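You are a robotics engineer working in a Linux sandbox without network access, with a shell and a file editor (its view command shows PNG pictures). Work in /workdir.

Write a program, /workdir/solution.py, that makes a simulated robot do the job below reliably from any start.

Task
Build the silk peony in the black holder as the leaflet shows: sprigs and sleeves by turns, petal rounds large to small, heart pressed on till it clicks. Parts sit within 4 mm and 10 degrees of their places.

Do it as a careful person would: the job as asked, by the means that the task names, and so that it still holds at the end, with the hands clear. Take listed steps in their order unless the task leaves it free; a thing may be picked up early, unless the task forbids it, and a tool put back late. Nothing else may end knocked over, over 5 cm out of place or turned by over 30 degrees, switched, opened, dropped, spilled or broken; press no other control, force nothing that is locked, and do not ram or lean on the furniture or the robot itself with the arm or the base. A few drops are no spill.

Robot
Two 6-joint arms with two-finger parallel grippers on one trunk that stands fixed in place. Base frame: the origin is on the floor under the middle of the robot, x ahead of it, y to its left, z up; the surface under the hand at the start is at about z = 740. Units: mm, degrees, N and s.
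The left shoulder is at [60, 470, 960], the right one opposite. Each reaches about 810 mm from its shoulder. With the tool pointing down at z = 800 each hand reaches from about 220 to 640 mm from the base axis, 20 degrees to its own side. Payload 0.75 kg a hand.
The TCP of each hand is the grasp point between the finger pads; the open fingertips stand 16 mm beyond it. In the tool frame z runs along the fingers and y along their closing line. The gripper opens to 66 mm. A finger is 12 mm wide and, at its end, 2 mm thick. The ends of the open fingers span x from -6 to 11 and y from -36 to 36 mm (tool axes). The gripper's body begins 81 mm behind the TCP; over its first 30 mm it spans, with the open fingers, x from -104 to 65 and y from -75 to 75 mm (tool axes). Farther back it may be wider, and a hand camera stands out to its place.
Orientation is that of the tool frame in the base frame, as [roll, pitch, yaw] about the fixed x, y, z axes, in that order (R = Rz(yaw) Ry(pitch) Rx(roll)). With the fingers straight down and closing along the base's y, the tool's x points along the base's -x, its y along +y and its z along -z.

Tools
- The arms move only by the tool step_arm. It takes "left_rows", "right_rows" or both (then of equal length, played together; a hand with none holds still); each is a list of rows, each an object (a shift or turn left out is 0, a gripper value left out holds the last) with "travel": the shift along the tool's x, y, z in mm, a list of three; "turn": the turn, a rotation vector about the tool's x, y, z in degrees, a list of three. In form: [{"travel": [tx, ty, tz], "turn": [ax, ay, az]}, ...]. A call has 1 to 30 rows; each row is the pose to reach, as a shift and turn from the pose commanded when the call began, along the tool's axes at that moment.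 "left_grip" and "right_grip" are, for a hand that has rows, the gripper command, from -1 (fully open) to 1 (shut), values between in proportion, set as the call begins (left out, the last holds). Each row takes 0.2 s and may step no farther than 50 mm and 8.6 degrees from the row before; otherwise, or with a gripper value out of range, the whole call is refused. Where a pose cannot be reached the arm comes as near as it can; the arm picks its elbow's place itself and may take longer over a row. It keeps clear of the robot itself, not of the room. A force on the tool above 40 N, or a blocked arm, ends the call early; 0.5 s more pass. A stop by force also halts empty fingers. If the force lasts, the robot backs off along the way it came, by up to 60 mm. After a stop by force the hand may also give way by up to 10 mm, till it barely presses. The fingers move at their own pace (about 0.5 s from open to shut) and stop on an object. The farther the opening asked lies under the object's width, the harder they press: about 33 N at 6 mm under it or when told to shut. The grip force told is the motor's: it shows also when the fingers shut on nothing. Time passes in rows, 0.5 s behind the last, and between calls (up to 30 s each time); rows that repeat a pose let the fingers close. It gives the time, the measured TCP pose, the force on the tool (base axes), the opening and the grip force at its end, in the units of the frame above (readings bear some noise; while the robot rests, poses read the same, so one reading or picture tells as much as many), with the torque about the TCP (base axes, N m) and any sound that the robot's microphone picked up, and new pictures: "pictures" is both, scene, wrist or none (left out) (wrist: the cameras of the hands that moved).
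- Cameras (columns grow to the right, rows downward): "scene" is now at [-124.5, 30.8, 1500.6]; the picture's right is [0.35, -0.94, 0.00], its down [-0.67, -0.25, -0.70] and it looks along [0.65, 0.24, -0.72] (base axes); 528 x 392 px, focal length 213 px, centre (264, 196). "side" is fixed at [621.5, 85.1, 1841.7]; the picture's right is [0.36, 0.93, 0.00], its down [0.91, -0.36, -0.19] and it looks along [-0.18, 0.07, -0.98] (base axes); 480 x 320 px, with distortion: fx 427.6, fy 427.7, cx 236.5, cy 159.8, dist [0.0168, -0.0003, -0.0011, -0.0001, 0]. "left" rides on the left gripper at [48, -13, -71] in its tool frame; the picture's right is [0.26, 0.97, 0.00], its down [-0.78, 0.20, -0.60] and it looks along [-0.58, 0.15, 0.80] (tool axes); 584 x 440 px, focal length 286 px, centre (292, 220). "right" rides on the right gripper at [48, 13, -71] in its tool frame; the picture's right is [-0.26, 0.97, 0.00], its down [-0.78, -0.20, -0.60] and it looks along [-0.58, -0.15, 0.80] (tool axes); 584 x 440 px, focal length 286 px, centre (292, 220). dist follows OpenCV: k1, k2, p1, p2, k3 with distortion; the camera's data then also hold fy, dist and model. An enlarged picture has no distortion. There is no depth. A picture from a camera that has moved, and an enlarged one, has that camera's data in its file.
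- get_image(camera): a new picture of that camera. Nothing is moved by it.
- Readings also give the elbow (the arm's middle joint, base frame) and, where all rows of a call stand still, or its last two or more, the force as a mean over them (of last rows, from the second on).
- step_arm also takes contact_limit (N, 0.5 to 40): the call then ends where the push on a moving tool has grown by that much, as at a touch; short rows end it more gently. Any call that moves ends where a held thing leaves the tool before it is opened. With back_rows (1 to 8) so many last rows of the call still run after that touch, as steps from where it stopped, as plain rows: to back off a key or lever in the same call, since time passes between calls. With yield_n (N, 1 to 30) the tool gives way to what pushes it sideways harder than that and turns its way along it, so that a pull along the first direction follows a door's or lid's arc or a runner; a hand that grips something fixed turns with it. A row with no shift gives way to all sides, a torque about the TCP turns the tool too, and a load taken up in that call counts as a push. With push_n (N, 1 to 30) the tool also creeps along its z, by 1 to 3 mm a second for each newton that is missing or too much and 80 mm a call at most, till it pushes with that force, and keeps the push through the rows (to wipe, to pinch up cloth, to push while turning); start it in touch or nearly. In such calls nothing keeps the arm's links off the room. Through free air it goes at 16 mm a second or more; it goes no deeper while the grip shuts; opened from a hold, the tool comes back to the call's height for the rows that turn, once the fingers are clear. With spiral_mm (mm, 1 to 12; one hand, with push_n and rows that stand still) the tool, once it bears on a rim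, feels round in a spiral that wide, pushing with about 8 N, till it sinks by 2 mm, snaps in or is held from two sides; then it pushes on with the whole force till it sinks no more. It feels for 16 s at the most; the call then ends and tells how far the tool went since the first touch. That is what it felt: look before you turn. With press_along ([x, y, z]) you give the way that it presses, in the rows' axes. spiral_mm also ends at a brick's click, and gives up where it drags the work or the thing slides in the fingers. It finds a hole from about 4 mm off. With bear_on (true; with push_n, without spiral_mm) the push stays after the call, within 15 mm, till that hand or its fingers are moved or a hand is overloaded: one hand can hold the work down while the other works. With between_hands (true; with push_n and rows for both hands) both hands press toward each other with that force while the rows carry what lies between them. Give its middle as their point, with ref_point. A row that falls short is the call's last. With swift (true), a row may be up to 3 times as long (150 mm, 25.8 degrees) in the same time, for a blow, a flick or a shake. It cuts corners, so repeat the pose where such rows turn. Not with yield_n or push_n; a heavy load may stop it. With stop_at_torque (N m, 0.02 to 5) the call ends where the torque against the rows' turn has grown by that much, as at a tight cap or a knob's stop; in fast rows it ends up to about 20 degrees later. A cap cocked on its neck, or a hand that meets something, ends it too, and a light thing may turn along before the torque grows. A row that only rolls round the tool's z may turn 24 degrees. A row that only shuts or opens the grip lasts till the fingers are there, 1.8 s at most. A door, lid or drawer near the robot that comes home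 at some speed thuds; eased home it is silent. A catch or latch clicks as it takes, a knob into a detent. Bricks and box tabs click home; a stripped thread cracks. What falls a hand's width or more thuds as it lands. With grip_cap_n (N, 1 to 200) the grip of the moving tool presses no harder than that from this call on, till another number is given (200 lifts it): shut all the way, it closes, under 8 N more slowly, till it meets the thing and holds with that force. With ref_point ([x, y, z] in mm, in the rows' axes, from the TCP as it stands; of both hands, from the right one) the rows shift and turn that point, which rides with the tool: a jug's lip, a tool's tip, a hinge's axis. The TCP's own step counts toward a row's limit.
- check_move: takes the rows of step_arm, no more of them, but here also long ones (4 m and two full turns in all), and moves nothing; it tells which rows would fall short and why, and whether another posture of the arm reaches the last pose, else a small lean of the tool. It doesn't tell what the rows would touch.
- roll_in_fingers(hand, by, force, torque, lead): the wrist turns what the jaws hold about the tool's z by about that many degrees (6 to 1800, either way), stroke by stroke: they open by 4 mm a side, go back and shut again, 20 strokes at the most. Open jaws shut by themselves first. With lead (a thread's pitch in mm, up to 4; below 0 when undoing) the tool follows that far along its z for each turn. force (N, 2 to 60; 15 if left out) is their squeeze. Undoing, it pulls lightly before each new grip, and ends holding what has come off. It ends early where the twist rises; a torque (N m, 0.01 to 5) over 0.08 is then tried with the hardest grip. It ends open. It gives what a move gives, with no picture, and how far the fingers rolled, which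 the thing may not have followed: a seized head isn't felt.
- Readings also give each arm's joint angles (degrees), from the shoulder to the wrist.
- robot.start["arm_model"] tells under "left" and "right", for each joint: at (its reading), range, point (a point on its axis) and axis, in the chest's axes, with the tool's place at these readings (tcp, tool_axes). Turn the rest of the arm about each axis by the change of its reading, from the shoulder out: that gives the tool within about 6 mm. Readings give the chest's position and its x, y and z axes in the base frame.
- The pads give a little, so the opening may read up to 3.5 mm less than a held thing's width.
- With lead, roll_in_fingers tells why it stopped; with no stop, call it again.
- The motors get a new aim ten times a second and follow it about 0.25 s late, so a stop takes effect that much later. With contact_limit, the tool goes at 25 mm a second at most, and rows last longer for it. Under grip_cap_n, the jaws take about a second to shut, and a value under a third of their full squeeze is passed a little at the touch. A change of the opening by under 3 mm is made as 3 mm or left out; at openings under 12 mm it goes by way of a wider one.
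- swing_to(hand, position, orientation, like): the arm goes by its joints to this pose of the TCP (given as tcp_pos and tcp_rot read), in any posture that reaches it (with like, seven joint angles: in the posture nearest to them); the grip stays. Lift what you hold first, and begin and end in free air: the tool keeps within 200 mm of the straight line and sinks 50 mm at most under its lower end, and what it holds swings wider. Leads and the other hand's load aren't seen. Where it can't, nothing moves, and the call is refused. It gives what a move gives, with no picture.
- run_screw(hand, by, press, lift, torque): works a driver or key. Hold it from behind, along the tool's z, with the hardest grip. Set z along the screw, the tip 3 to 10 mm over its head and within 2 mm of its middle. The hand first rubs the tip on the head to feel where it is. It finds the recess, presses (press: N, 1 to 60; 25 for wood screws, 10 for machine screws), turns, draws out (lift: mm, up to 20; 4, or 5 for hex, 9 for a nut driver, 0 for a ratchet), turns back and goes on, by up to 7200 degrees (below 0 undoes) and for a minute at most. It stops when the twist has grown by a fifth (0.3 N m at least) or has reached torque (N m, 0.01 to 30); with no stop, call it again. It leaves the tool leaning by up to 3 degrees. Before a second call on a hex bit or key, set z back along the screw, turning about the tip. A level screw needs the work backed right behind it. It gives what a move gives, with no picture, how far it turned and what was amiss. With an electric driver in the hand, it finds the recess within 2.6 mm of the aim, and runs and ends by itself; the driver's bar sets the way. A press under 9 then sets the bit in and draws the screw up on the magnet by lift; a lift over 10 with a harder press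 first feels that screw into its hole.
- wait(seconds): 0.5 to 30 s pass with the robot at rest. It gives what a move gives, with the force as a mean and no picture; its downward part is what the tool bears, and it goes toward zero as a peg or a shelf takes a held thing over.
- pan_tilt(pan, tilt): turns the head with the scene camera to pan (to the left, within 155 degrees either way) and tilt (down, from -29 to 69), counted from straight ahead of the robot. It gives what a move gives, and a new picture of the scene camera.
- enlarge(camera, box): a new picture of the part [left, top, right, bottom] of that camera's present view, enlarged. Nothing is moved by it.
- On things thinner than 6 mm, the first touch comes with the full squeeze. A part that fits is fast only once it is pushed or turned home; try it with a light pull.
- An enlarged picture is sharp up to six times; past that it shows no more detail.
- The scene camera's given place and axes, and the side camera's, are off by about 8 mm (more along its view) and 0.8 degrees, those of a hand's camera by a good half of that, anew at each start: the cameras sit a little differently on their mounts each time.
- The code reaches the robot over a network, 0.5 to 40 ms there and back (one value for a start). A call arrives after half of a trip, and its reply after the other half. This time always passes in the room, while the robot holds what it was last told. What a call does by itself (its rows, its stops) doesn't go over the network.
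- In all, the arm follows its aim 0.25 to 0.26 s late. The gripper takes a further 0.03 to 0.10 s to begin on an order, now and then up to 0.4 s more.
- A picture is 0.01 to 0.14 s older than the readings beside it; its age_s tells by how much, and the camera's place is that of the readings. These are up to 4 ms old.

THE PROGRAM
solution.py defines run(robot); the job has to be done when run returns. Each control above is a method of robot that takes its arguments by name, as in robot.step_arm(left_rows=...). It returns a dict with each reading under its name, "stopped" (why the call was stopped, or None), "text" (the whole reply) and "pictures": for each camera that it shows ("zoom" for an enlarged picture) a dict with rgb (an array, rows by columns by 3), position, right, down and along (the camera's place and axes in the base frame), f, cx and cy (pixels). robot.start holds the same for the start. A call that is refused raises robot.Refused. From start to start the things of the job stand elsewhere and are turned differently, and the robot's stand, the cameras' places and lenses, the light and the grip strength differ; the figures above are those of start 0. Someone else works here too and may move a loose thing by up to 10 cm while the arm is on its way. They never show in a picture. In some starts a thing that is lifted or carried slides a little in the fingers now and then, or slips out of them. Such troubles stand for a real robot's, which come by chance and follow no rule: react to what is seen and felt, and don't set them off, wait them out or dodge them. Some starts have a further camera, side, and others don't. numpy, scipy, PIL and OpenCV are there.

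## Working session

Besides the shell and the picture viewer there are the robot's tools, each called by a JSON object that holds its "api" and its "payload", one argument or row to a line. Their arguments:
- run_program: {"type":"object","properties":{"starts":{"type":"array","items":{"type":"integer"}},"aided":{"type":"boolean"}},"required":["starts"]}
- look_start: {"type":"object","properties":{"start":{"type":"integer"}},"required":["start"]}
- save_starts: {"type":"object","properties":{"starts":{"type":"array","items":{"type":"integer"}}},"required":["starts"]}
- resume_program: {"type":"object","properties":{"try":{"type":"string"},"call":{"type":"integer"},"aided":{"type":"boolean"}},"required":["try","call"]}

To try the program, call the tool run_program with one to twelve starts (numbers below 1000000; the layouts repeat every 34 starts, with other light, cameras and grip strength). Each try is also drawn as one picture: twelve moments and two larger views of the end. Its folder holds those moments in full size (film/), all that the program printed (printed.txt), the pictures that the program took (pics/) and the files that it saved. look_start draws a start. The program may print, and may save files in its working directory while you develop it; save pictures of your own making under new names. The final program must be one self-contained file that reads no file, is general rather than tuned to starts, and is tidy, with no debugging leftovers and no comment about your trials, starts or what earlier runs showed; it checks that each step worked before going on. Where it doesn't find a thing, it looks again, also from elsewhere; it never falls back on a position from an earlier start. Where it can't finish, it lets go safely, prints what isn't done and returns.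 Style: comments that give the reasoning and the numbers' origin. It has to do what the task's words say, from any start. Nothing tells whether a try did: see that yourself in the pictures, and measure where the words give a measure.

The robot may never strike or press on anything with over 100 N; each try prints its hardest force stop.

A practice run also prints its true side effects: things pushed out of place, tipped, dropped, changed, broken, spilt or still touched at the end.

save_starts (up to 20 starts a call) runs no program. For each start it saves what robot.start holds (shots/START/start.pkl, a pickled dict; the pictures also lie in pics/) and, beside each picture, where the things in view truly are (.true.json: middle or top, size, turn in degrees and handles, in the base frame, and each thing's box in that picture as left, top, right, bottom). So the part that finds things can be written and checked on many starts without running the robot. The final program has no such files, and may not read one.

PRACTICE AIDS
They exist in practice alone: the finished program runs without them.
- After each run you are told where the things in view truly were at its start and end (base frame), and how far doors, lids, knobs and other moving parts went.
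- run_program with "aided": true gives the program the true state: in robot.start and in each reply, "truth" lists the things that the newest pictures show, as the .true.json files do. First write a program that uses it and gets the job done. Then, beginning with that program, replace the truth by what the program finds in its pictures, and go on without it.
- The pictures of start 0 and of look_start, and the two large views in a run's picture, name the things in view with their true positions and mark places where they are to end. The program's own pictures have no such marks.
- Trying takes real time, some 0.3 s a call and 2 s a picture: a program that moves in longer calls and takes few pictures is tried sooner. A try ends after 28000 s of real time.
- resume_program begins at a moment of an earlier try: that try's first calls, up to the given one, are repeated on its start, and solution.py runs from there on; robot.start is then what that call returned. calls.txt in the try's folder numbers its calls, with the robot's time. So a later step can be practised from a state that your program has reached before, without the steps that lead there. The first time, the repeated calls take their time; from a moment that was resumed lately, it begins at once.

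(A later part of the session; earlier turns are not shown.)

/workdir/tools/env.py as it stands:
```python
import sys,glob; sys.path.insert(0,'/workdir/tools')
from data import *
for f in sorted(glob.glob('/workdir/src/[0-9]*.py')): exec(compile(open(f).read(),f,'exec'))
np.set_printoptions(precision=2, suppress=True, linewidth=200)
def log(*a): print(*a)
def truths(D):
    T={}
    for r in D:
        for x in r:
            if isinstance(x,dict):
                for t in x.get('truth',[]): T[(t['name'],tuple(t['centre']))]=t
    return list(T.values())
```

```bash
cd /workdir; cat src/10_base.py src/20_arm.py src/dev_head.py dev/f1.py
```

```text
import copy
import itertools
import re

import cv2
import numpy as np
from scipy import ndimage
from scipy.optimize import least_squares
from scipy.spatial import cKDTree
from scipy.spatial.transform import Rotation

TABLE = 740.0
UP = np.array([0.0, 0.0, 1.0])


class Trouble(Exception):
    """A step that could not be done; the text says which and why."""


# ------------------------------------------------------------------ geometry

def turn(vector):
    """Rotation matrix (or matrices) of a rotation vector in degrees."""
    return Rotation.from_rotvec(np.array(vector, float), degrees=True).as_matrix()


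def turn_of(matrix):
    return Rotation.from_matrix(matrix).as_rotvec(degrees=True)


def norm(vector):
    return np.linalg.norm(vector, axis=-1)


def unit(vector):
    return np.asarray(vector, float) / norm(vector)[..., None]


def heading(azimuth):
    return np.array([np.cos(np.radians(azimuth)), np.sin(np.radians(azimuth)), 0.0])


def azimuth_of(vector):
    return np.degrees(np.arctan2(vector[1], vector[0]))


def wrap(angle, period=360.0):
    return (angle + period / 2) % period - period / 2


def at_height(point, z):
    return np.array([point[0], point[1], z], float)


def lean(yaw, tilt):
    """Tool axes with the fingers down and leaning toward the azimuth yaw, the hand camera behind them."""
    return turn([0, 0, yaw]) @ turn([0, -tilt, 0]) @ np.diag([-1.0, 1.0, -1.0])


# ---------------------------------------------------------------- kinematics
# Link lengths and joint ranges are those of robot.start["arm_model"]; the third of its seven joints is locked.

SHOULDER = {"left": np.array([60.0, 470.0, 960.0]), "right": np.array([60.0, -470.0, 960.0])}
MIRROR = {"left": -1.0, "right": 1.0}
UPPER_ARM = np.array([60.0, 0.0, 300.0])
FOREARM, HAND = 300.0, 200.0
FLANGE = np.array([[0, 0, 1.0], [0, 1, 0], [-1, 0, 0]])
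# The elbow is straight at 11 degrees; 22 costs only 3 mm of reach and leaves room to correct.
JOINT_LOW = np.array([-165.0, -95.0, 22.0, -160.0, -100.0, -160.0])
JOINT_HIGH = np.array([165.0, 68.5, 160.0, 160.0, 120.0, 160.0])


def about(axis, angle):
    """Rotation matrices about a coordinate axis, for an array of angles."""
    cos, sin = np.cos(np.radians(angle)), np.sin(np.radians(angle))
    i, j = (axis + 1) % 3, (axis + 2) % 3
    matrix = np.zeros(np.shape(angle) + (3, 3))
    matrix[..., axis, axis] = 1
    matrix[..., i, i] = matrix[..., j, j] = cos
    matrix[..., i, j], matrix[..., j, i] = -sin, sin
    return matrix


def forward(side, joints):
    """TCP, tool axes, wrist and elbow for one set of joint angles or for an array of them."""
    q, mirror = np.moveaxis(np.asarray(joints, float), -1, 0), MIRROR[side]
    axes = about(2, mirror * q[0]) @ about(1, q[1])
    elbow = SHOULDER[side] + axes @ UPPER_ARM
    axes = axes @ about(1, q[2] - 90)
    wrist = elbow + FOREARM * axes[..., 0]
    axes = axes @ about(0, mirror * q[3]) @ about(1, q[4]) @ about(0, mirror * q[5])
    return wrist + HAND * axes[..., 0], axes @ FLANGE, wrist, elbow


def inverse(side, tcp, axes, near=None):
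    """Joint angles, elbow up; the wrist is bent down unless near asks otherwise. Too far gives a straight elbow."""
    mirror, upper = MIRROR[side], norm(UPPER_ARM)
    wrist = tcp - HAND * axes[:, 2] - SHOULDER[side]
    waist = azimuth_of(wrist)
    bend = np.arccos(np.clip((wrist @ wrist - upper ** 2 - FOREARM ** 2) / (2 * upper * FOREARM), -1, 1))
    kink = np.arctan2(UPPER_ARM[0], UPPER_ARM[2])
    inner = np.arctan2(FOREARM * np.sin(bend), upper + FOREARM * np.cos(bend))
    shoulder = np.degrees(np.arctan2(norm(wrist[:2]), wrist[2]) - inner - kink)
    elbow = np.degrees(bend + kink)
    rest = (about(2, waist) @ about(1, shoulder + elbow - 90)).T @ axes @ FLANGE.T
    roll, pitch, spin = np.degrees([np.arctan2(rest[1, 0], -rest[2, 0]), np.arccos(np.clip(rest[0, 0], -1, 1)),
                                    np.arctan2(rest[0, 1], rest[0, 2])])
    plain = np.array([mirror * waist, shoulder, elbow, mirror * roll, pitch, mirror * spin])
    flipped = np.r_[plain[:3], wrap(plain[3] + 180), -pitch, wrap(plain[5] + 180)]
    if near is not None and norm(flipped - near) < norm(plain - near):
        return flipped
    return plain


# ------------------------------------------------------------------ pictures

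class View:
    """A picture with the best known place of its camera."""

    def __init__(self, picture, place, axes):
        self.covered, self.joints = None, 0     # of a hand's camera: mask of the fingers, and the arm's joint angles
        self.rgb, self.focal = picture["rgb"], picture["f"]
        self.centre = np.array([picture["cx"], picture["cy"]]) - 0.5     # pixel middles count from 0
        self.place, self.axes = place, axes
        self.size = np.array(self.rgb.shape[1::-1])

    def depth(self, points):
        return (points - self.place) @ self.axes[:, 2]

    def pixel(self, points):
        local = (np.asarray(points, float) - self.place) @ self.axes
        return self.centre + self.focal * local[..., :2] / np.maximum(local[..., 2:], 1.0)

    def ray(self, pixel):
        flat = (np.asarray(pixel, float) - self.centre) / self.focal
        return unit(np.concatenate([flat, np.ones_like(flat[..., :1])], -1) @ self.axes.T)

    def on_level(self, pixel, z):
        ray = self.ray(pixel)
        return self.place + ray * ((z - self.place[2]) / ray[..., 2:])

    def clear(self, pixel):
        return 1 if self.covered is None else 1 - cv2.remap(self.covered.astype(np.uint8), pixel, None, cv2.INTER_NEAREST)

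    def shows(self, points, margin=0):
        pixel = self.pixel(points)
        return ((pixel >= margin) & (pixel <= self.size - 1 - margin)).all(-1)


def told_pose(picture):
    axes = np.array([picture["right"], picture["down"], picture["along"]], float).T
    return np.array(picture["position"], float), Rotation.from_matrix(axes).as_matrix()


def enlarge_box(view, point, width):
    """A box of the picture's own shape round point, about width mm wide there; six times is the sharp limit."""
    half = view.size / 2 * np.clip(width * view.focal / view.depth(point) / view.size[0], 1 / 6, 1)
    middle = np.clip(view.pixel(point), half, view.size - half)
    return [int(round(v)) for v in np.r_[middle - half, middle + half]]


# ---------------------------------------------------------------------- arms

def true_chain(side, joints, errors):
    """forward() with the arm's errors: six joint offsets, then the shift and the turn of its foot."""
    tcp, axes, wrist, elbow = forward(side, joints + errors[:6])
    foot, shoulder = turn(errors[9:12]), SHOULDER[side]
    tcp, wrist, elbow = ((point - shoulder) @ foot.T + shoulder + errors[6:9] for point in (tcp, wrist, elbow))
    return tcp, foot @ axes, wrist, elbow


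class Link:
    """The robot, its last reply that had readings, and whether a click has been heard."""

    def __init__(self, robot):
        self.robot, self.reply, self.clicked = robot, robot.start, False

    def move(self, control, **arguments):
        self.reply = getattr(self.robot, control)(**arguments)
        self.clicked |= bool(re.search("heard:.*(snap|click)", self.reply["text"]))
        return self.reply


class Arm:
    """One arm. Poses in and out are true ones; errors (see calibrate) leads from the readings to them."""

    def __init__(self, link, side):
        self.link, self.robot, self.side = link, link.robot, side
        self.errors = np.zeros(18)          # 12 for true_chain, then the shift and turn of the camera on the hand
        self.command = self.read()          # rows count from the commanded pose, so it is followed here
        self.load = np.zeros((0, 3))        # points on what the hand holds, in tool axes
        self.white = self.covered = self.corners = None     # see calibrate
        tcp, axes = self.command
        place, camera = told_pose(self.robot.start["pictures"][side])
        self.mount = axes.T @ (place - tcp), axes.T @ camera

    def value(self, name):
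        return self.link.reply[f"{self.side}_{name}"]

    def read(self):
        angles = Rotation.from_euler("xyz", self.value("tcp_rot"), degrees=True)
        return np.array(self.value("tcp_pos"), float), angles.as_matrix()

    def joints(self, pose=None):
        """Joint angles of a read pose, which is told more finely than the angles are."""
        return inverse(self.side, *(pose or self.read()), np.delete(self.value("joint angles"), 2))

    def pose(self):
        return true_chain(self.side, self.joints(), self.errors)[:2]

    def point(self, offset):
        tcp, axes = self.pose()
        return tcp + axes @ offset

    def outward(self, point):
        return heading(azimuth_of(point - SHOULDER[self.side]))

    def opening(self):
        return self.value("gripper_width")

    def solve(self, tcp, axes):
        """The joint readings for a true pose; None if it is out of reach or the wrist would be nearly straight."""
        foot, shoulder = turn(self.errors[9:12]), SHOULDER[self.side]
        tcp = foot.T @ (tcp - self.errors[6:9] - shoulder) + shoulder
        joints = inverse(self.side, tcp, foot.T @ axes) - self.errors[:6]
        return joints if (joints > JOINT_LOW).all() and (joints < JOINT_HIGH).all() and joints[4] > 12 else None

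    def camera_on_hand(self, errors):
        return self.mount[0] + errors[12:15], turn(errors[15:18]) @ self.mount[1]

    def camera(self, joints, errors=None):
        errors = self.errors if errors is None else errors
        (tcp, axes), (place, turned) = true_chain(self.side, joints, errors)[:2], self.camera_on_hand(errors)
        return tcp + axes @ place, axes @ turned

    def sees(self, joints, points, margin=2):
        """Whether the camera would show all the points in that posture, so many pixels off its fingers and its edge."""
        picture, fingers = self.robot.start["pictures"][self.side], finger_points(self.opening())
        view, hand = View(picture, *self.camera(joints)), View(picture, *self.camera_on_hand(self.errors))
        outlines = [cv2.convexHull(hand.pixel(fingers[way * fingers[:, 1] > 0]).astype(np.float32)) for way in (-1, 1)]
        return view.shows(points, margin).all() and all(cv2.pointPolygonTest(outline, pixel.tolist(), True) < -margin
                                                        for outline in outlines for pixel in view.pixel(points))

    def view(self, picture):
        place, camera = told_pose(picture)
        axes = camera @ self.mount[1].T
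        joints = self.joints((place - axes @ self.mount[0], axes))
        view = View(picture, *self.camera(joints))
        view.joints = joints
        return view

    def look(self, point=None, width=None):
        """A new picture of the hand's camera; with point and width, enlarged to that many mm round the point."""
        if point is None:
            return self.view(self.robot.get_image(camera=self.side)["pictures"][self.side])
        whole = View(self.robot.start["pictures"][self.side], *self.camera(self.joints()))
        return self.view(self.robot.enlarge(camera=self.side, box=enlarge_box(whole, point, width))["pictures"]["zoom"])

    def play(self, poses, grip=None, **options):
        """Command these read poses, one a row."""
        for first in range(0, len(poses), 30):
            (tcp, axes), rows = self.command, poses[first:first + 30]
            options[f"{self.side}_rows"] = [{"travel": (axes.T @ (p - tcp)).tolist(), "turn": turn_of(axes.T @ a).tolist()} for p, a in rows]
            if grip is not None:
                options[f"{self.side}_grip"] = grip
            reply = self.link.move("step_arm", **options)
            short = re.search(r"out of reach[^:]*: row ([\d, ]+)", reply["text"])
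            if short: log("SHORT", len(rows), re.search(r"out of reach.*", reply["text"])[0])
            if reply["stopped"] or short and str(len(rows)) in re.findall(r"\d+", short[1]):
                self.command = self.read()
                raise Trouble(f"the {self.side} arm stopped short: {reply['stopped'] or 'out of reach'}")
            self.command = rows[-1]

    def settle(self):
        """After a stop the commanded pose is known only roughly; a move to an absolute pose makes it exact again."""
        tcp, axes = self.read()
        self.link.move("swing_to", hand=self.side, position=(tcp + 5 * UP).tolist(), orientation=self.value("tcp_rot"),
                       like=self.value("joint angles"))
        self.command = tcp + 5 * UP, axes

    def follow(self, corners, pace=40):
        """Go straight in joint space through the corners, at most pace mm and 7 degrees a row, easing in and out."""
        corners = np.array([self.joints(self.command), *corners])
        fine = np.concatenate([np.linspace(a, b, 40) for a, b in zip(corners, corners[1:])])
        tcp, axes = forward(self.side, fine)[:2]
        steps = np.maximum(norm(np.diff(tcp, axis=0)) / pace, norm(turn_of(axes[:-1].transpose(0, 2, 1) @ axes[1:])) / 7)
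        along = np.r_[0, np.cumsum(steps)]
        speeds = np.r_[0.3, 0.6, np.ones(int(max(0, np.ceil(along[-1] - 1.9)))), 0.6, 0.3, 0.1]
        marks = np.cumsum(speeds) / speeds.sum() * along[-1]
        rows = np.stack([np.interp(marks, along, column) for column in fine.T], -1)
        self.play(list(zip(*forward(self.side, rows)[:2])))

    def shift(self, travel, rotation=(0, 0, 0), pace=10, **options):
        """Move the command by a shift and a turn (base axes), never to where the elbow would be straight."""
        tcp, axes = self.command
        travel, rotation = np.asarray(travel, float), np.asarray(rotation, float)
        count = int(max(1, np.ceil(norm(travel) / pace), np.ceil(norm(rotation) / 5)))
        poses = []
        for part in np.arange(1, count + 1) / count:
            place, turned = tcp + travel * part, turn(rotation * part) @ axes
            wrist = place - HAND * turned[:, 2] - SHOULDER[self.side]
            poses.append((place - unit(wrist) * max(0, norm(wrist) - 605), turned))
        self.play(poses, **options)

    def leave(self, travel):
        """Move by travel from where the tool is, whatever lead the command has built up."""
        self.shift(travel + (self.read()[0] - self.command[0]) * UP, pace=14)

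    def set_opening(self, width, **options):
        self.play([self.command], grip=1 - width / 33, **options)

    def approach(self, offset, point, axes=None, **options):
        """Shift the command by what the tool point offset still lacks to point; the joints' lag carries over."""
        tcp, now = self.pose()
        axes = now if axes is None else axes
        self.shift(point - tcp - axes @ offset, turn_of(axes @ now.T), **options)
        return point - self.point(offset)


import pickle, time, traceback
np.set_printoptions(precision=2, suppress=True, linewidth=220)
class Rec:
    n=0; t=0
    def __init__(s,robot): s.r=robot; s.start=robot.start; s.Refused=robot.Refused; dump('start',pack(robot.start))
    def __getattr__(s,name):
        def call(**k):
            r=getattr(s.r,name)(**k); Rec.n+=1; Rec.t=r.get('time',Rec.t)
            if 'heard' in r.get('text',''): log('HEARD',[l for l in r['text'].split('\n') if 'heard' in l])
            dump(name,Rec.n,{a:b for a,b in k.items() if 'rows' not in a},pack(r)); return r
        return call
def log(*a):
    with open('log.txt','a') as f: f.write(f'{Rec.n} {Rec.t:.0f}s '+' '.join(str(x) for x in a)+'\n')
def pack(r):
    r=dict(r)
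    r['pictures']={k:dict(v,rgb=cv2.imencode('.png',v['rgb'])[1].tobytes()) for k,v in r.get('pictures',{}).items()}
    return r
def dump(tag,*a):
    with open('data.pkl','ab') as f: pickle.dump((tag,)+a,f)
_view=Arm.view
def view(self,picture):
    v=_view(self,picture); dump('view',Rec.n,self.side,v.place,v.axes,self.white); return v
Arm.view=view
def guarded(f,robot):
    try: f(Rec(robot))
    except Exception: log(traceback.format_exc()[-900:])
main=run
def print(*a): log('PRINT',*a)
def run(robot): guarded(main,robot)
```

```bash
cd /workdir; cat tools/l.sh tools/s.sh tools/pics.py; grep -n "" runs/051_start111/log.txt | awk -F'[: ]' '$2>=700 && $2<=1110' | cut -d: -f2- | grep -v "travel\|watch\|enter\|above\|led\|confirm" | cut -c1-260
```

```text
cd /workdir; grep -v -e survey -e travel -e calibrated -e '^  *[-0-9]' ${4:+-E -e "$4"} runs/${3:-$(ls runs | tail -1)}/log.txt | cut -c1-${2:-200} | tail -n ${1:-60}
# summary of a batch
cd /workdir; for d in runs/$1_*; do echo "== $d: $(grep -c gripped $d/log.txt) grips, last $(grep confirm $d/log.txt | tail -1 | cut -d' ' -f4-)"; grep -E "TROUBLE|Error|Trouble:|DONE|PRINT|HEARD|SHORT|NOT" $d/log.txt | grep -v 'raise ' | cut -c1-${3:-150} | tail -n ${2:-8}; done
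# usage: pics.py run cols scale camera from to [rot]
exec(open('/workdir/tools/env.py').read())
run,cols,sc,cam=sys.argv[1],int(sys.argv[2]),float(sys.argv[3]),sys.argv[4]
sel=set()
for a in sys.argv[5].split(','):
    a=[int(v) for v in a.split('-')]; sel|=set(range(a[0],a[-1]+1))
gain=float(sys.argv[6]) if len(sys.argv)>6 else 1
ims=[]
for r in load(run):
    if r[0] in('enlarge','get_image') and r[1] in sel and cam in('any',r[2]['camera']):
        p=list(r[3]['pictures'].values())[0]; I=p['rgb']
        if p['down'][2]>0.3 and abs(p['along'][2])<.7: I=I[::-1,::-1]
        I=np.clip(I*gain,0,255).astype(np.uint8); cv2.putText(I,str(r[1]),(4,28),0,1,(255,255,0),2); ims.append(I)
sheet(ims,cols,scale=sc); print(len(ims))
727 1000s TROUBLE the 122 mm petal round is not where it was
742 1009s survey [('56 mm petal round', [450.0, 47.0, 747.0]), ('42 mm petal round', [539.0, -7.0, 747.0]), ('112 mm petal round', [482.0, 382.0, 747.0]), ('122 mm petal round', [789.0, 518.0, 747.0]), ('70 mm petal round', [439.0, 150.0, 747.0]), ('98 mm peta
747 1020s TROUBLE the 122 mm petal round is not where it was
762 1029s survey [('42 mm petal round', [539.0, -7.0, 747.0]), ('56 mm petal round', [450.0, 47.0, 747.0]), ('112 mm petal round', [482.0, 382.0, 747.0]), ('98 mm petal round', [515.0, 541.0, 747.0]), ('122 mm petal round', [791.0, 519.0, 747.0]), ('70 mm peta
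767 1040s inspect 122 mm petal round [788.98 521.38 754.75] [-2.41  2.72  7.25] 1.8837437467630014
773 1046s down [-0.14  0.81 -0.5 ] [-0.12 -0.    0.18] [4.7 5.  5.6 5.4 6.6 5.2]
774 1046s gripped 122 mm petal round 0.0 3.806337291329577 52 [-0.79 -0.   -0.62] [10.2   0.   17.86]
774 1046s TROUBLE the 122 mm petal round was not gripped
789 1056s survey [('42 mm petal round', [539.0, -7.0, 747.0]), ('56 mm petal round', [450.0, 47.0, 747.0]), ('112 mm petal round', [482.0, 382.0, 747.0]), ('98 mm petal round', [515.0, 541.0, 747.0]), ('70 mm petal round', [439.0, 150.0, 747.0]), ('84 mm petal
794 1067s inspect 122 mm petal round [817.14 528.14 735.72] [ 27.74  10.48 -11.78] 0.3119994279926935
801 1074s down [-0.37  0.35 -0.78] [-0.18  0.19  0.16] [4.6 5.4 7.3 6.8 6.3 5.  5.5]
802 1074s gripped 122 mm petal round 11.5 3.7385769852281796 52 [-0.79 -0.   -0.61] [11.11  0.   17.84]
813 1097s sight 122 mm petal round mouth [-0.15  0.    1.29] 0.27 end [ 3.15 -4.77  2.72] 0.09
842 1135s inspect 112 mm petal round [483.91 382.49 746.54] [ 2.31  0.74 -0.96] 0.06437766614828923
848 1141s down [ 0.76 -0.45 -0.41] [-0.19 -1.01 -0.2 ] [4.1 5.3 4.7 5.4 4.5 5.6]
849 1142s gripped 112 mm petal round 11.8 -11.822393409606402 24 [-0.42  0.   -0.91] [ 5.37 -0.   19.02]
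860 1166s sight 112 mm petal round mouth [-0.19  0.13  1.2 ] 0.02 end [ 1.39 -2.    0.42] 0.04
891 1204s inspect 98 mm petal round [517.41 540.74 746.45] [ 2.83  0.09 -1.05] 0.09990271768317127
898 1211s down [ 0.4  -0.27  0.31] [-0.08 -0.05 -0.07] [5.  5.  4.2 4.4 5.2 4.4 5.2]
899 1212s gripped 98 mm petal round 12.2 8.833655778849472 24 [-0.41 -0.   -0.91] [ 6.96 -0.   18.43]
910 1236s sight 98 mm petal round mouth [ 0.17 -0.26  0.51] 0.47 end [ 1.79 -2.03  0.18] 0.11
939 1274s inspect 84 mm petal round [633.45 349.08 745.64] [ 2.95  0.31 -1.86] 0.11473490103427253
948 1282s down [-1.11 -0.08  0.29] [-0.2  -1.03  0.07] [4.7 3.7 2.7 4.3 4.3 3.8 4.1 4.3 4.7]
949 1283s gripped 84 mm petal round 12.2 -11.996459784222012 24 [-0.42  0.   -0.91] [ 7.13 -0.   18.19]
960 1303s sight 84 mm petal round mouth [-0.15  0.11  1.61] 0.13 end [ 0.76 -1.94  1.34] 0.08
990 1343s TROUBLE the 70 mm petal round is not where it was
1005 1354s survey [('42 mm petal round', [539.0, -7.0, 747.0]), ('56 mm petal round', [450.0, 47.0, 747.0]), ('70 mm petal round', [439.0, 150.0, 747.0]), ('stamen', [470.0, -250.0, 747.0]), ('heart', [442.0, -54.0, 756.0]), ('holder', [561.0, 167.0, 780.0])] 
1010 1366s TROUBLE the 70 mm petal round is not where it was
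1025 1377s survey [('42 mm petal round', [539.0, -7.0, 747.0]), ('56 mm petal round', [450.0, 47.0, 747.0]), ('70 mm petal round', [439.0, 150.0, 747.0]), ('stamen', [470.0, -250.0, 747.0]), ('heart', [442.0, -54.0, 756.0]), ('holder', [561.0, 167.0, 780.0])] 
1030 1389s TROUBLE the 70 mm petal round is not where it was
1045 1400s survey [('42 mm petal round', [539.0, -7.0, 747.0]), ('56 mm petal round', [450.0, 47.0, 747.0]), ('70 mm petal round', [439.0, 150.0, 747.0]), ('stamen', [469.0, -249.0, 747.0]), ('heart', [442.0, -54.0, 756.0]), ('holder', [561.0, 167.0, 780.0])] 
1050 1412s TROUBLE the 70 mm petal round is not where it was
1065 1422s survey [('42 mm petal round', [540.0, -7.0, 747.0]), ('56 mm petal round', [450.0, 47.0, 747.0]), ('70 mm petal round', [437.0, 150.0, 747.0]), ('stamen', [470.0, -250.0, 747.0]), ('heart', [442.0, -54.0, 756.0]), ('holder', [561.0, 167.0, 780.0])] 
1070 1435s TROUBLE the 70 mm petal round is not where it was
1085 1446s survey [('42 mm petal round', [539.0, -7.0, 747.0]), ('56 mm petal round', [450.0, 47.0, 747.0]), ('70 mm petal round', [437.0, 150.0, 747.0]), ('stamen', [470.0, -250.0, 747.0]), ('heart', [442.0, -54.0, 756.0]), ('holder', [561.0, 167.0, 780.0])] 
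1090 1458s inspect 70 mm petal round [438.39 149.67 745.29] [ 1.76 -0.23 -2.21] 0.1931135385839229
1097 1465s down [-0.7  -0.01 -1.25] [-1.29 -1.07 -0.04] [-4.5  0.9  3.6  3.5  3.3  5.   8.6]
1098 1466s gripped 70 mm petal round 12.2 -130.36098480457036 -25 [ 0.42  0.   -0.91] [ 0.23 -0.   19.34]
1109 1487s sight 70 mm petal round mouth [0.43 0.83 0.93] 0.24 end [-3.21 -0.57  0.36] 0.05
```

```bash
cd /workdir; cat src/30_survey.py src/35_close.py
```

```text
# ------------------------------------------------------------------ the kit
# Sizes in mm, measured on the parts. Every part but the heart has a 5 mm hole through its hub.

CUP_HEIGHT = {122: 13, 112: 23, 98: 28, 84: 29, 70: 27, 56: 23, 42: 19}                 # by the round's width
CUP_RED = {122: 0.06, 112: 0.21, 98: 0.41, 84: 0.67, 70: 1.1, 56: 1.44, 42: 1.2}        # Colours.red near its hub
HUB_HEIGHT = {"round": 7.5, "sprig": 8.5, "sleeve": 22, "calyx": 12, "stamen": 7, "heart": 16, "holder": 40, "stem": 62}
HUB_RADIUS = {"round": 6.5, "sprig": 6.5, "sleeve": 5.5, "calyx": 6.5, "stamen": 6.5, "heart": 6, "stem": 5.5}
STEM_REST, TIP = TABLE + 17, TABLE + 246        # heights of the stem on its rest, and of its tip once it stands

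# The leaflet's steps, as kind and width, and the height of the topmost hub after each. The stem's thick foot ends at 72 mm.
STEPS = ([("stem", 0)] + [("sprig", 0), ("sleeve", 0)] * 3 + [("calyx", 0)] + [("round", width) for width in CUP_HEIGHT]
         + [("stamen", 0), ("heart", 0)])
SEATS = TABLE + 72 + np.cumsum([0] + [HUB_HEIGHT[kind] for kind, _ in STEPS[1:]])


class Part:
    """A thing on the table. top is the upper middle of its hub, yaw the direction of its length."""

    def __init__(self, kind, top, yaw=0.0, width=0):
        self.kind, self.top, self.yaw, self.width = kind, np.array(top, float), yaw, width
        self.axis = UP

    def __str__(self):
        return f"{self.width} mm petal round" if self.width else self.kind

    def lying(self):
        return self.axis[2] < 0.7

    def moved(self, spot, swing):
        """The same part on a spot of the table, turned by swing; lying as it lay, or else upright."""
        part = Part(self.kind, spot + UP * HUB_HEIGHT[self.kind], self.yaw + swing, self.width)
        if self.lying():
            part.axis = turn([0, 0, swing]) @ self.axis
            part.top = spot + UP * HUB_RADIUS[self.kind] + part.axis * HUB_HEIGHT[self.kind]
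        return part

    def distance(self, other):
        """From this part's edge to the other's hub."""
        return min(norm((other.top - middle)[:2]) - radius for middle, radius, _ in self.discs())

    def discs(self):
        """What it takes up, as upright cylinders: middle, radius and height of the top."""
        top = self.top
        if self.kind == "round":
            return [(top, self.width / 2, top[2] - HUB_HEIGHT["round"] + CUP_HEIGHT[self.width])]
        if self.kind == "sprig":
            return [(top, 6.5, top[2])] + [(top + way * along * heading(self.yaw), radius, top[2] + 3) for way in (-1, 1)
                                          for along, radius in ((11, 3), (17, 6), (26, 12), (38, 16), (50, 13), (62, 7))]
        if self.kind == "holder":
            return [(top, 30, top[2]), (top, 50, TABLE + 14)]
        radius, height = {"sleeve": (5.5, 0), "calyx": (16, 0), "stamen": (11, 9), "heart": (8, 0), "stem": (6, 174)}[self.kind]
        if self.lying():
            return [(top - self.axis * along, radius, top[2] + radius) for along in range(-height, HUB_HEIGHT[self.kind], 4)]
        return [(top, radius, top[2] + height)]


# ------------------------------------------------------------------- colours

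class Colours:
    """Logarithmic brightness and colour ratios against the table's own colour, which takes out the light's cast."""

    # Hue (the angle of blue/green over red/green) from, to, and least strength of each material.
    KINDS = {"green": (-155, -116, 0.25), "lime": (-116, -92, 0.17), "gold": (-92, -65, 0.42),
             "wood": (-65, -35, 0.2), "pink": (-5, 72, 0.045)}

    def __init__(self, rgb, white, blur=1.0):
        level = np.log((cv2.GaussianBlur(rgb.astype(np.float32), (0, 0), blur) + 6) / (white + 6)).astype(np.float32)
        self.light = level[..., 1]
        self.red, self.blue = level[..., 0] - level[..., 1], level[..., 2] - level[..., 1]
        self.hue, self.strength = np.degrees(np.arctan2(self.blue, self.red)), np.hypot(self.red, self.blue)

    def __getitem__(self, kind):
        low, high, strength = self.KINDS[kind]
        return (self.hue > low) & (self.hue < high) & (self.strength > strength)


def disc(radius, inner=-1.0):
    """A disc or ring with soft edges; radii in pixels."""
    span = np.arange(-np.ceil(radius), np.ceil(radius) + 1)
    distance = np.hypot(span[:, None], span)
    return (np.clip(radius + 0.5 - distance, 0, 1) * np.clip(distance + 0.5 - inner, 0, 1)).astype(np.float32)


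def mean_over(image, kernel):
    return cv2.filter2D(image.astype(np.float32), -1, kernel / kernel.sum(), borderType=cv2.BORDER_REPLICATE)


def grown(mask, radius):
    return cv2.distanceTransform((~mask).astype(np.uint8), cv2.DIST_L2, 5) <= radius


def peaks(score, least, apart):
    """Row and column of the local maxima above least, best first."""
    found = []
    cells = np.argwhere((score > least) & (score == ndimage.maximum_filter(score, 3)))
    for cell in sorted(cells, key=lambda c: -score[tuple(c)]):
        if all(norm(cell - other) > apart for other in found):
            found.append(cell)
    return found


def blobs(mask, least):
    """The cells of each connected patch of at least so many, largest first."""
    labels = ndimage.label(mask, np.ones((3, 3)))[0]
    found = [np.column_stack(cells) for cells in ndimage.value_indices(labels, ignore_value=0).values()]
    return sorted((cells for cells in found if len(cells) >= least), key=len, reverse=True)


class Chart:
    """A level plane as a grid, rows along x and columns along y, on which pictures are seen from straight above."""

    def __init__(self, low, high, z, step=1.0):
        self.low, self.step = at_height(low, z), step
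        x, y = np.meshgrid(np.arange(low[0], high[0], step), np.arange(low[1], high[1], step), indexing="ij")
        self.points, self.shape = np.stack([x, y, np.full(x.shape, z)], -1), x.shape

    def point(self, cell):
        return self.low + self.step * np.r_[cell, 0]

    def cell(self, points):
        return (np.asarray(points)[..., :2] - self.low[:2]) / self.step

    def index(self, points):
        return tuple(np.moveaxis(np.clip(np.rint(self.cell(points)), 0, np.array(self.shape) - 1).astype(int), -1, 0))

    def draw(self, views):
        """The pictures, which share one eye, blended; and where there is any."""
        total, weights = np.zeros(self.shape + (3,), np.float32), np.zeros(self.shape, np.float32)
        for view in views:
            pixel = view.pixel(self.points).astype(np.float32)
            weight = np.clip(np.minimum(pixel, view.size - 1 - pixel).min(-1), 0, 30) * view.clear(pixel)
            total += cv2.remap(view.rgb.astype(np.float32), pixel, None, cv2.INTER_LINEAR) * weight[..., None]
            weights += weight
        return total / np.maximum(weights, 1e-6)[..., None], weights > 0

    def outline(self, points, eye=None):
        """Mask of the convex outline of points in space, as it appears from eye, or from straight above."""
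        if eye is not None:
            points = eye + (points - eye) * (self.low[2] - eye[2]) / np.minimum(points[:, 2:] - eye[2], -10)
        corners = cv2.convexHull(np.rint(self.cell(points)[:, ::-1] * 16).astype(np.int32))
        return cv2.fillConvexPoly(np.zeros(self.shape, np.uint8), corners, 1, shift=4) > 0


def circle(middle, radius, count=24):
    angles = np.arange(count) * 2 * np.pi / count
    return middle + radius * np.column_stack([np.cos(angles), np.sin(angles), np.zeros(count)])


def cylinder(middle, radius, low, high):
    return np.r_[circle(at_height(middle, low), radius), circle(at_height(middle, high), radius)]


# -------------------------------------------------------------------- survey

class Survey:
    """The parts that the pictures of one eye show, found by colour and shape on a 1 mm chart of the table."""

    def __init__(self, views, white, flower=None):
        self.chart = chart = Chart((190, -570), (890, 680), TABLE + 7)
        self.eye = views[0].place
        rgb, self.seen = chart.draw(views)
        self.colours = colours = Colours(rgb, white)
        if flower is not None:
            self.seen &= ~chart.outline(flower, self.eye)
        # The leaflets show flowers too. They, and the wall, are bright and bluer than the table.
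        paper = self.seen & (colours.blue - colours.red > 0.075) & (colours.strength < 0.25) & (colours.light > -0.45)
        self.paper = np.zeros(chart.shape, bool)
        for cells in blobs(~grown(~paper, 1), 5000):
            self.paper[tuple(cells.T)] = True
        self.paper = ndimage.binary_fill_holes(~grown(~grown(self.paper, 25), 22))
        self.open = self.seen & ~self.paper
        self.green = colours["green"] & self.open
        self.parts = []
        for find in (self.find_rounds, self.find_holder, self.find_sprigs, self.find_stem, self.find_small):
            self.parts += find()

    def point(self, cell, z):
        """The point at height z that appears in this cell."""
        way = self.chart.point(cell) - self.eye
        return self.eye + way * (z - self.eye[2]) / way[2]

    def hides(self, part):
        """Whether a part that was not found would be out of sight, or partly so, where it last stood."""
        outline = self.chart.outline(cylinder(part.top, 20, TABLE, part.top[2]), self.eye)
        found = any(other.kind == part.kind and norm(other.top - part.top) < 25 for other in self.parts)
        return not found and not self.seen[outline].all()

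    def find_rounds(self):
        """Pale green hubs in pink. The width is taken across the line of sight, where the cup's height does not add."""
        colours, chart, rounds = self.colours, self.chart, []
        around = mean_over(colours["pink"], disc(18, 12))
        score = mean_over(colours["lime"] | colours["green"], disc(6.5)) * (around > 0.6) * self.open
        for cell in peaks(score, 0.3, 25):
            top = self.point(cell, TABLE + HUB_HEIGHT["round"])
            pink = np.median(colours.red[chart.index(circle(top, 16))])
            away = azimuth_of(top - self.eye)
            cup = ndimage.label(~grown(~grown(colours.red > min(0.5 * pink, 0.45), 2), 2))[0]
            cells = np.argwhere(cup == np.bincount(cup[chart.index(circle(top, 16))], minlength=2)[1:].argmax() + 1) - cell
            along, across = cells @ heading(away)[:2], cells @ heading(away + 90)[:2]
            across = across[abs(along - 10) < 16]
            if len(across):
                width = 2 * min(-across.min(), across.max()) if abs(across.min() + across.max()) > 20 else np.ptp(across)
                width = min(CUP_RED, key=lambda w: abs(w + 2 - width) / 10 + abs(np.log((abs(pink) + 0.1) / (CUP_RED[w] + 0.1))) / 0.2)
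                rounds.append(Part("round", top, width=width))
        return rounds

    def find_holder(self):
        """The brass ring in black."""
        colours = self.colours
        black = (colours.light < -0.8) & (colours.strength < 0.25)
        score = mean_over(colours["gold"], disc(11.5, 6)) * (mean_over(black, disc(28, 16)) > 0.7) * self.open
        return [Part("holder", self.point(cell, TABLE + 40)) for cell in peaks(score, 0.25, 50)[:1]]

    def find_sprigs(self):
        """Two leaves, about 60 by 30 mm each, that stand out from what is round them."""
        shape = np.zeros((161, 161), np.uint8)
        for column in (42, 118):
            cv2.ellipse(shape, (column, 80), (29, 13), 0, 0, 360, 1, -1)
        kernel = shape / shape.sum()
        band = grown(shape > 0, 11) & ~grown(shape > 0, 5)
        kernel = (kernel - 0.7 * band / band.sum()).astype(np.float32)
        yaws = np.arange(0, 180, 4.0)
        kernels = [ndimage.rotate(kernel, yaw - 90, reshape=False, order=1) for yaw in yaws]
        scores = np.array([cv2.filter2D(self.green.astype(np.float32), -1, turned) for turned in kernels])
        sprigs = []
        for row, column in peaks(scores.max(0), 0.62, 24):
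            best = scores[:, row, column].argmax()
            if (np.pad(self.green, 80)[row:row + 161, column:column + 161] * kernels[best]).sum() > 0.6:    # leaves not yet taken
                sprigs.append(Part("sprig", self.point((row, column), TABLE + 7) + 1.5 * UP, yaws[best]))
                for middle, radius, top in sprigs[-1].discs():
                    self.green &= ~self.chart.outline(cylinder(middle, radius + 4, TABLE, top), self.eye)
        return sprigs

    def find_stem(self):
        """The one long green thing. Its thick foot counts as its hub."""
        thin = self.open & (self.colours.red < -0.1) & (self.colours.blue < -0.1) & grown(self.green, 12)
        for cells in blobs(grown(thin, 4), 1500):
            way = np.linalg.svd(cells - cells.mean(0), full_matrices=False)[2][0]
            along = cells @ way
            if np.ptp(along) > 170 and (cells @ [way[1], -way[0]]).std() < 7:
                if along.mean() < (along.min() + along.max()) / 2:
                    way, along = -way, -along
                end = self.point(cells.mean(0) + way * (along.max() - 4 - along.mean()), STEM_REST)
                stem = Part("stem", end - np.r_[way, 0] * HUB_HEIGHT["stem"])
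                stem.axis = -np.r_[way, 0]
                for middle, radius, top in stem.discs():
                    self.green &= ~self.chart.outline(cylinder(middle, radius + 3, top - 12, top), self.eye)
                return [stem]
        return []

    def find_small(self):
        colours, found = self.colours, []
        free = self.open & ~grown(colours["pink"] & (colours.strength > 0.15), 3)
        for part in self.parts:
            if part.kind in ("round", "holder"):
                free &= ~self.chart.outline(cylinder(part.top, 16, TABLE, part.top[2]), self.eye)
        for kind, mask in (("stamen", colours["gold"]), ("heart", colours["lime"] & (colours.strength > 0.4))):
            score = mean_over(mask & free, disc(9))
            for cell in peaks(score, 0.35, 30)[:1]:
                found.append(Part(kind, at_height(self.point(cell, TABLE + 10), TABLE + HUB_HEIGHT[kind])))
                self.green &= ~self.chart.outline(circle(self.chart.point(cell), 10))
        for cells in blobs(~grown(~(self.green & free), 1), 70):
            kind = "calyx" if np.linalg.svd(cells - cells.mean(0), compute_uv=False)[1] / np.sqrt(len(cells)) > 4.6 else "sleeve"
            height = HUB_HEIGHT[kind]
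            found.append(Part(kind, at_height(self.point(cells.mean(0), TABLE + height / 2), TABLE + height)))
        return found


# ------------------------------------------------------------ close pictures

def summit(score, cell, span):
    """The middle of the peak at cell, to a fraction of a cell."""
    near = score[cell[0] - span:cell[0] + span + 1, cell[1] - span:cell[1] + span + 1]
    return np.array(cell) - span + ndimage.center_of_mass(np.maximum(near - 0.9 * near.max(), 0))


def match_hole(view, white, part, window, middle):
    """Pixel of a dark spot in a ring of the part's colour, within window mm of middle; None if there is none.

    The picture is drawn onto the hub's level face, where the hole is round again."""
    step = 0.25 if window < 15 else 0.4
    chart = Chart(middle - window - 18, middle + window + 18, middle[2], step)
    rgb, seen = chart.draw([view])
    colours = Colours(rgb, white, 0.3 / step)
    hole, rim = (6, 10.5) if part.kind == "holder" else (2.5, 5.2)
    ring = disc(rim / step, (hole + 0.5) / step)
    dark = mean_over(colours.light, disc((hole - 0.2) / step))
    score = mean_over(colours.light, ring) - dark
    red, blue = mean_over(colours.red, ring), mean_over(colours.blue, ring)
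    if part.kind == "round":
        cup = mean_over(colours.red, disc(17 / step, 12 / step))
        fits = (blue < -0.08) & (red < cup - 0.04)
        if view.place[2] > middle[2] + 30:      # from above the cup lies all round it, and its colour tells the rounds apart
            fits &= abs(np.log((abs(cup) + 0.2) / (CUP_RED[part.width] + 0.2))) < 0.3
    elif part.kind in ("holder", "stamen"):
        fits = (blue < (-0.3 if part.kind == "stamen" else -0.12)) & (red > 0)      # glare pales the brass
    else:
        fits = (blue < -0.2) & (red < (0.05 if part.kind == "heart" else -0.15))
    # An edge or a shadow is dark on one side only; a hole is darker than every side of its ring.
    smooth, reach = cv2.GaussianBlur(colours.light, (0, 0), 0.7 / step), (hole + rim) / 2 / step
    least = np.min([ndimage.shift(smooth, way[:2], order=0, mode="nearest") for way in circle(0, reach, 8)], 0) - dark
    fits &= (least > 0.08) & ~grown(~seen, rim / step) & (norm(chart.points - middle) < window)
    if not fits.any():
        return None
    cell = np.unravel_index(np.where(fits, score + least, 0).argmax(), chart.shape)
    return view.pixel(chart.point(summit(score, cell, int(1.5 / step))))


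def find_hole(view, white, part, window):
    """Pixel of the hole in the top of a standing part; None unless the view looks well down on it."""
    if view.shows(part.top) and unit(part.top - view.place)[2] < -0.6:
        return match_hole(view, white, part, window, part.top)
    return None


# The ends that are found by their outline: radius at each height, counted from the end.
ENDS = {"wire": ((1.1, 0), (2.1, -2.5), (2.1, -4)), "stem": ((4.5, 0), (5.5, 2), (5.5, 8)),
        "stamen": ((6.5, 0), (6.5, 5)), "heart": ((6, 0), (6, 6))}


def find_end(view, white, kind, end, window):
    """Pixel of such an end, which is upright: its outline must be filled with its colour, and have none round it."""
    step, sight, length = 0.1, end - view.place, abs(ENDS[kind][-1][1])
    span, across = np.arange(-window - 10, window + 10, step), unit(np.cross(sight, UP))
    points = end + span[:, None, None] * UP + span[:, None] * across
    colours = Colours(cv2.remap(view.rgb, view.pixel(points).astype(np.float32), None, cv2.INTER_LINEAR), white, 1.5)
    if kind in ("stamen", "heart"):
        tint = (colours["gold"] | colours["lime"]) & (colours.strength > 0.4)
    else:
        tint = np.clip(np.minimum(-colours.red, -colours.blue) / 0.15, 0, 1)
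    squash = np.array([1, sight[2] / norm(sight[:2])])      # how a level circle appears on this upright plane
    outline = np.concatenate([circle(0, radius)[:, :2] * squash + [0, height] for radius, height in ENDS[kind]])
    rod = cv2.fillConvexPoly(np.zeros((161, 161), np.uint8), cv2.convexHull(np.rint(80 + outline / step).astype(np.int32)), 1) > 0
    near = abs(np.arange(-80, 81) * step)[:, None] < length
    score = mean_over(tint, np.float32(rod & near)) - mean_over(tint, np.float32(grown(rod, 1.5 / step) & ~rod & near))
    cell = np.unravel_index(np.where(norm(points - end) < window, score, 0).argmax(), score.shape)
    if score[cell] < 0.35:
        return None
    return view.pixel(end + (span[0] + step * summit(score, cell, 5)) @ np.array([UP, across]))


def triangulate(views, pixels):
    """The point that the views show in these pixels, and how far it is from the farthest of their rays."""
    places, rays = np.array([view.place for view in views]), np.array([view.ray(pixel) for view, pixel in zip(views, pixels)])
    across = np.eye(3) - np.einsum("ki,kj->kij", rays, rays)
    point = np.linalg.solve(across.sum(0), np.einsum("kij,kj->i", across, places))
    return point, norm(np.einsum("kij,kj->ki", across, point - places)).max()


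# Outlines of the small parts: radius at each height.
PROFILE = {"sleeve": ((5.5, 0), (5.5, 22)), "stem": ((4.5, 0), (5.5, 2), (5.5, 60), (4.5, 62)), "stamen": ((6.5, 0), (11.2, 14.5), (10.4, 15.8)),
           "heart": ((6, 0), (8.2, 11), (8.2, 13.4), (5.8, 15.6), (3, 16.6), (0, 17))}


def fit_outline(views, white, part):
    """Top and axis of a small part, however it lies, from its outline in several views; and the mean miss in mm."""
    shape = np.concatenate([circle(UP * (height - HUB_HEIGHT[part.kind] / 2), radius) for radius, height in PROFILE[part.kind]])
    middle, ways, reaches, centres = part.top - part.axis * HUB_HEIGHT[part.kind] / 2, circle(0, 1)[:, :2], [], []
    for view in views:
        colours, scale = Colours(view.rgb, white, 1.5), view.focal / view.depth(middle)
        mask = {"stamen": colours["gold"], "heart": colours["lime"] & (colours.strength > 0.4)}.get(part.kind, colours["green"])
        mask = ~grown(~grown(mask, 0.7 * scale), 0.7 * scale)
        if part.kind == "stem":         # without its wire
            mask &= grown(~grown(~mask, 3.5 * scale), 5 * scale)
        patches = [cells[:, ::-1] for cells in blobs(mask, 50 * scale ** 2)]
        if not patches:
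            return None, None, np.inf
        pixels = min(patches, key=lambda pixels: norm(pixels.mean(0) - view.pixel(middle)))
        reaches.append((pixels @ ways.T).max(0))
        centres.append(pixels.mean(0))
    middle = triangulate(views, centres)[0]

    def misses(values):             # place, turn, and the arm's play of some 2 mm between the first view and the last
        points, play = values[:3] + shape @ turn([*values[3:5], 0]).T, values[5:]
        return np.concatenate([((view.pixel(points + play * (view is views[0])) @ ways.T).max(0) - reach) * view.depth(middle) / view.focal
                               for view, reach in zip(views, reaches)] + [0.3 * play])

    fits = [least_squares(misses, np.r_[middle, start[:2], 0, 0, 0], loss="soft_l1", f_scale=0.4, x_scale=[1, 1, 1, 5, 5, 1, 1, 1], ftol=1e-3)
            for start in [np.ones(2), np.array([178, 1]), *circle(0, 90, 6)]]
    best = min(fits, key=lambda fit: fit.cost)
    axis = turn([*best.x[3:5], 0])[:, 2]
    if part.kind in ("sleeve", "stem") and axis @ (part.axis + 0.1 * UP) < 0:       # their ends are alike
        axis = -axis
    return best.x[:3] + axis * HUB_HEIGHT[part.kind] / 2, axis, abs(best.fun).mean()
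```

```bash
cd /workdir; python3 tools/pics.py 051_start111 4 0.6 left 724-727,744-747,764-767,987-990,1007-1010,1027-1030,1047-1050,1087-1090
```

```text
16
```

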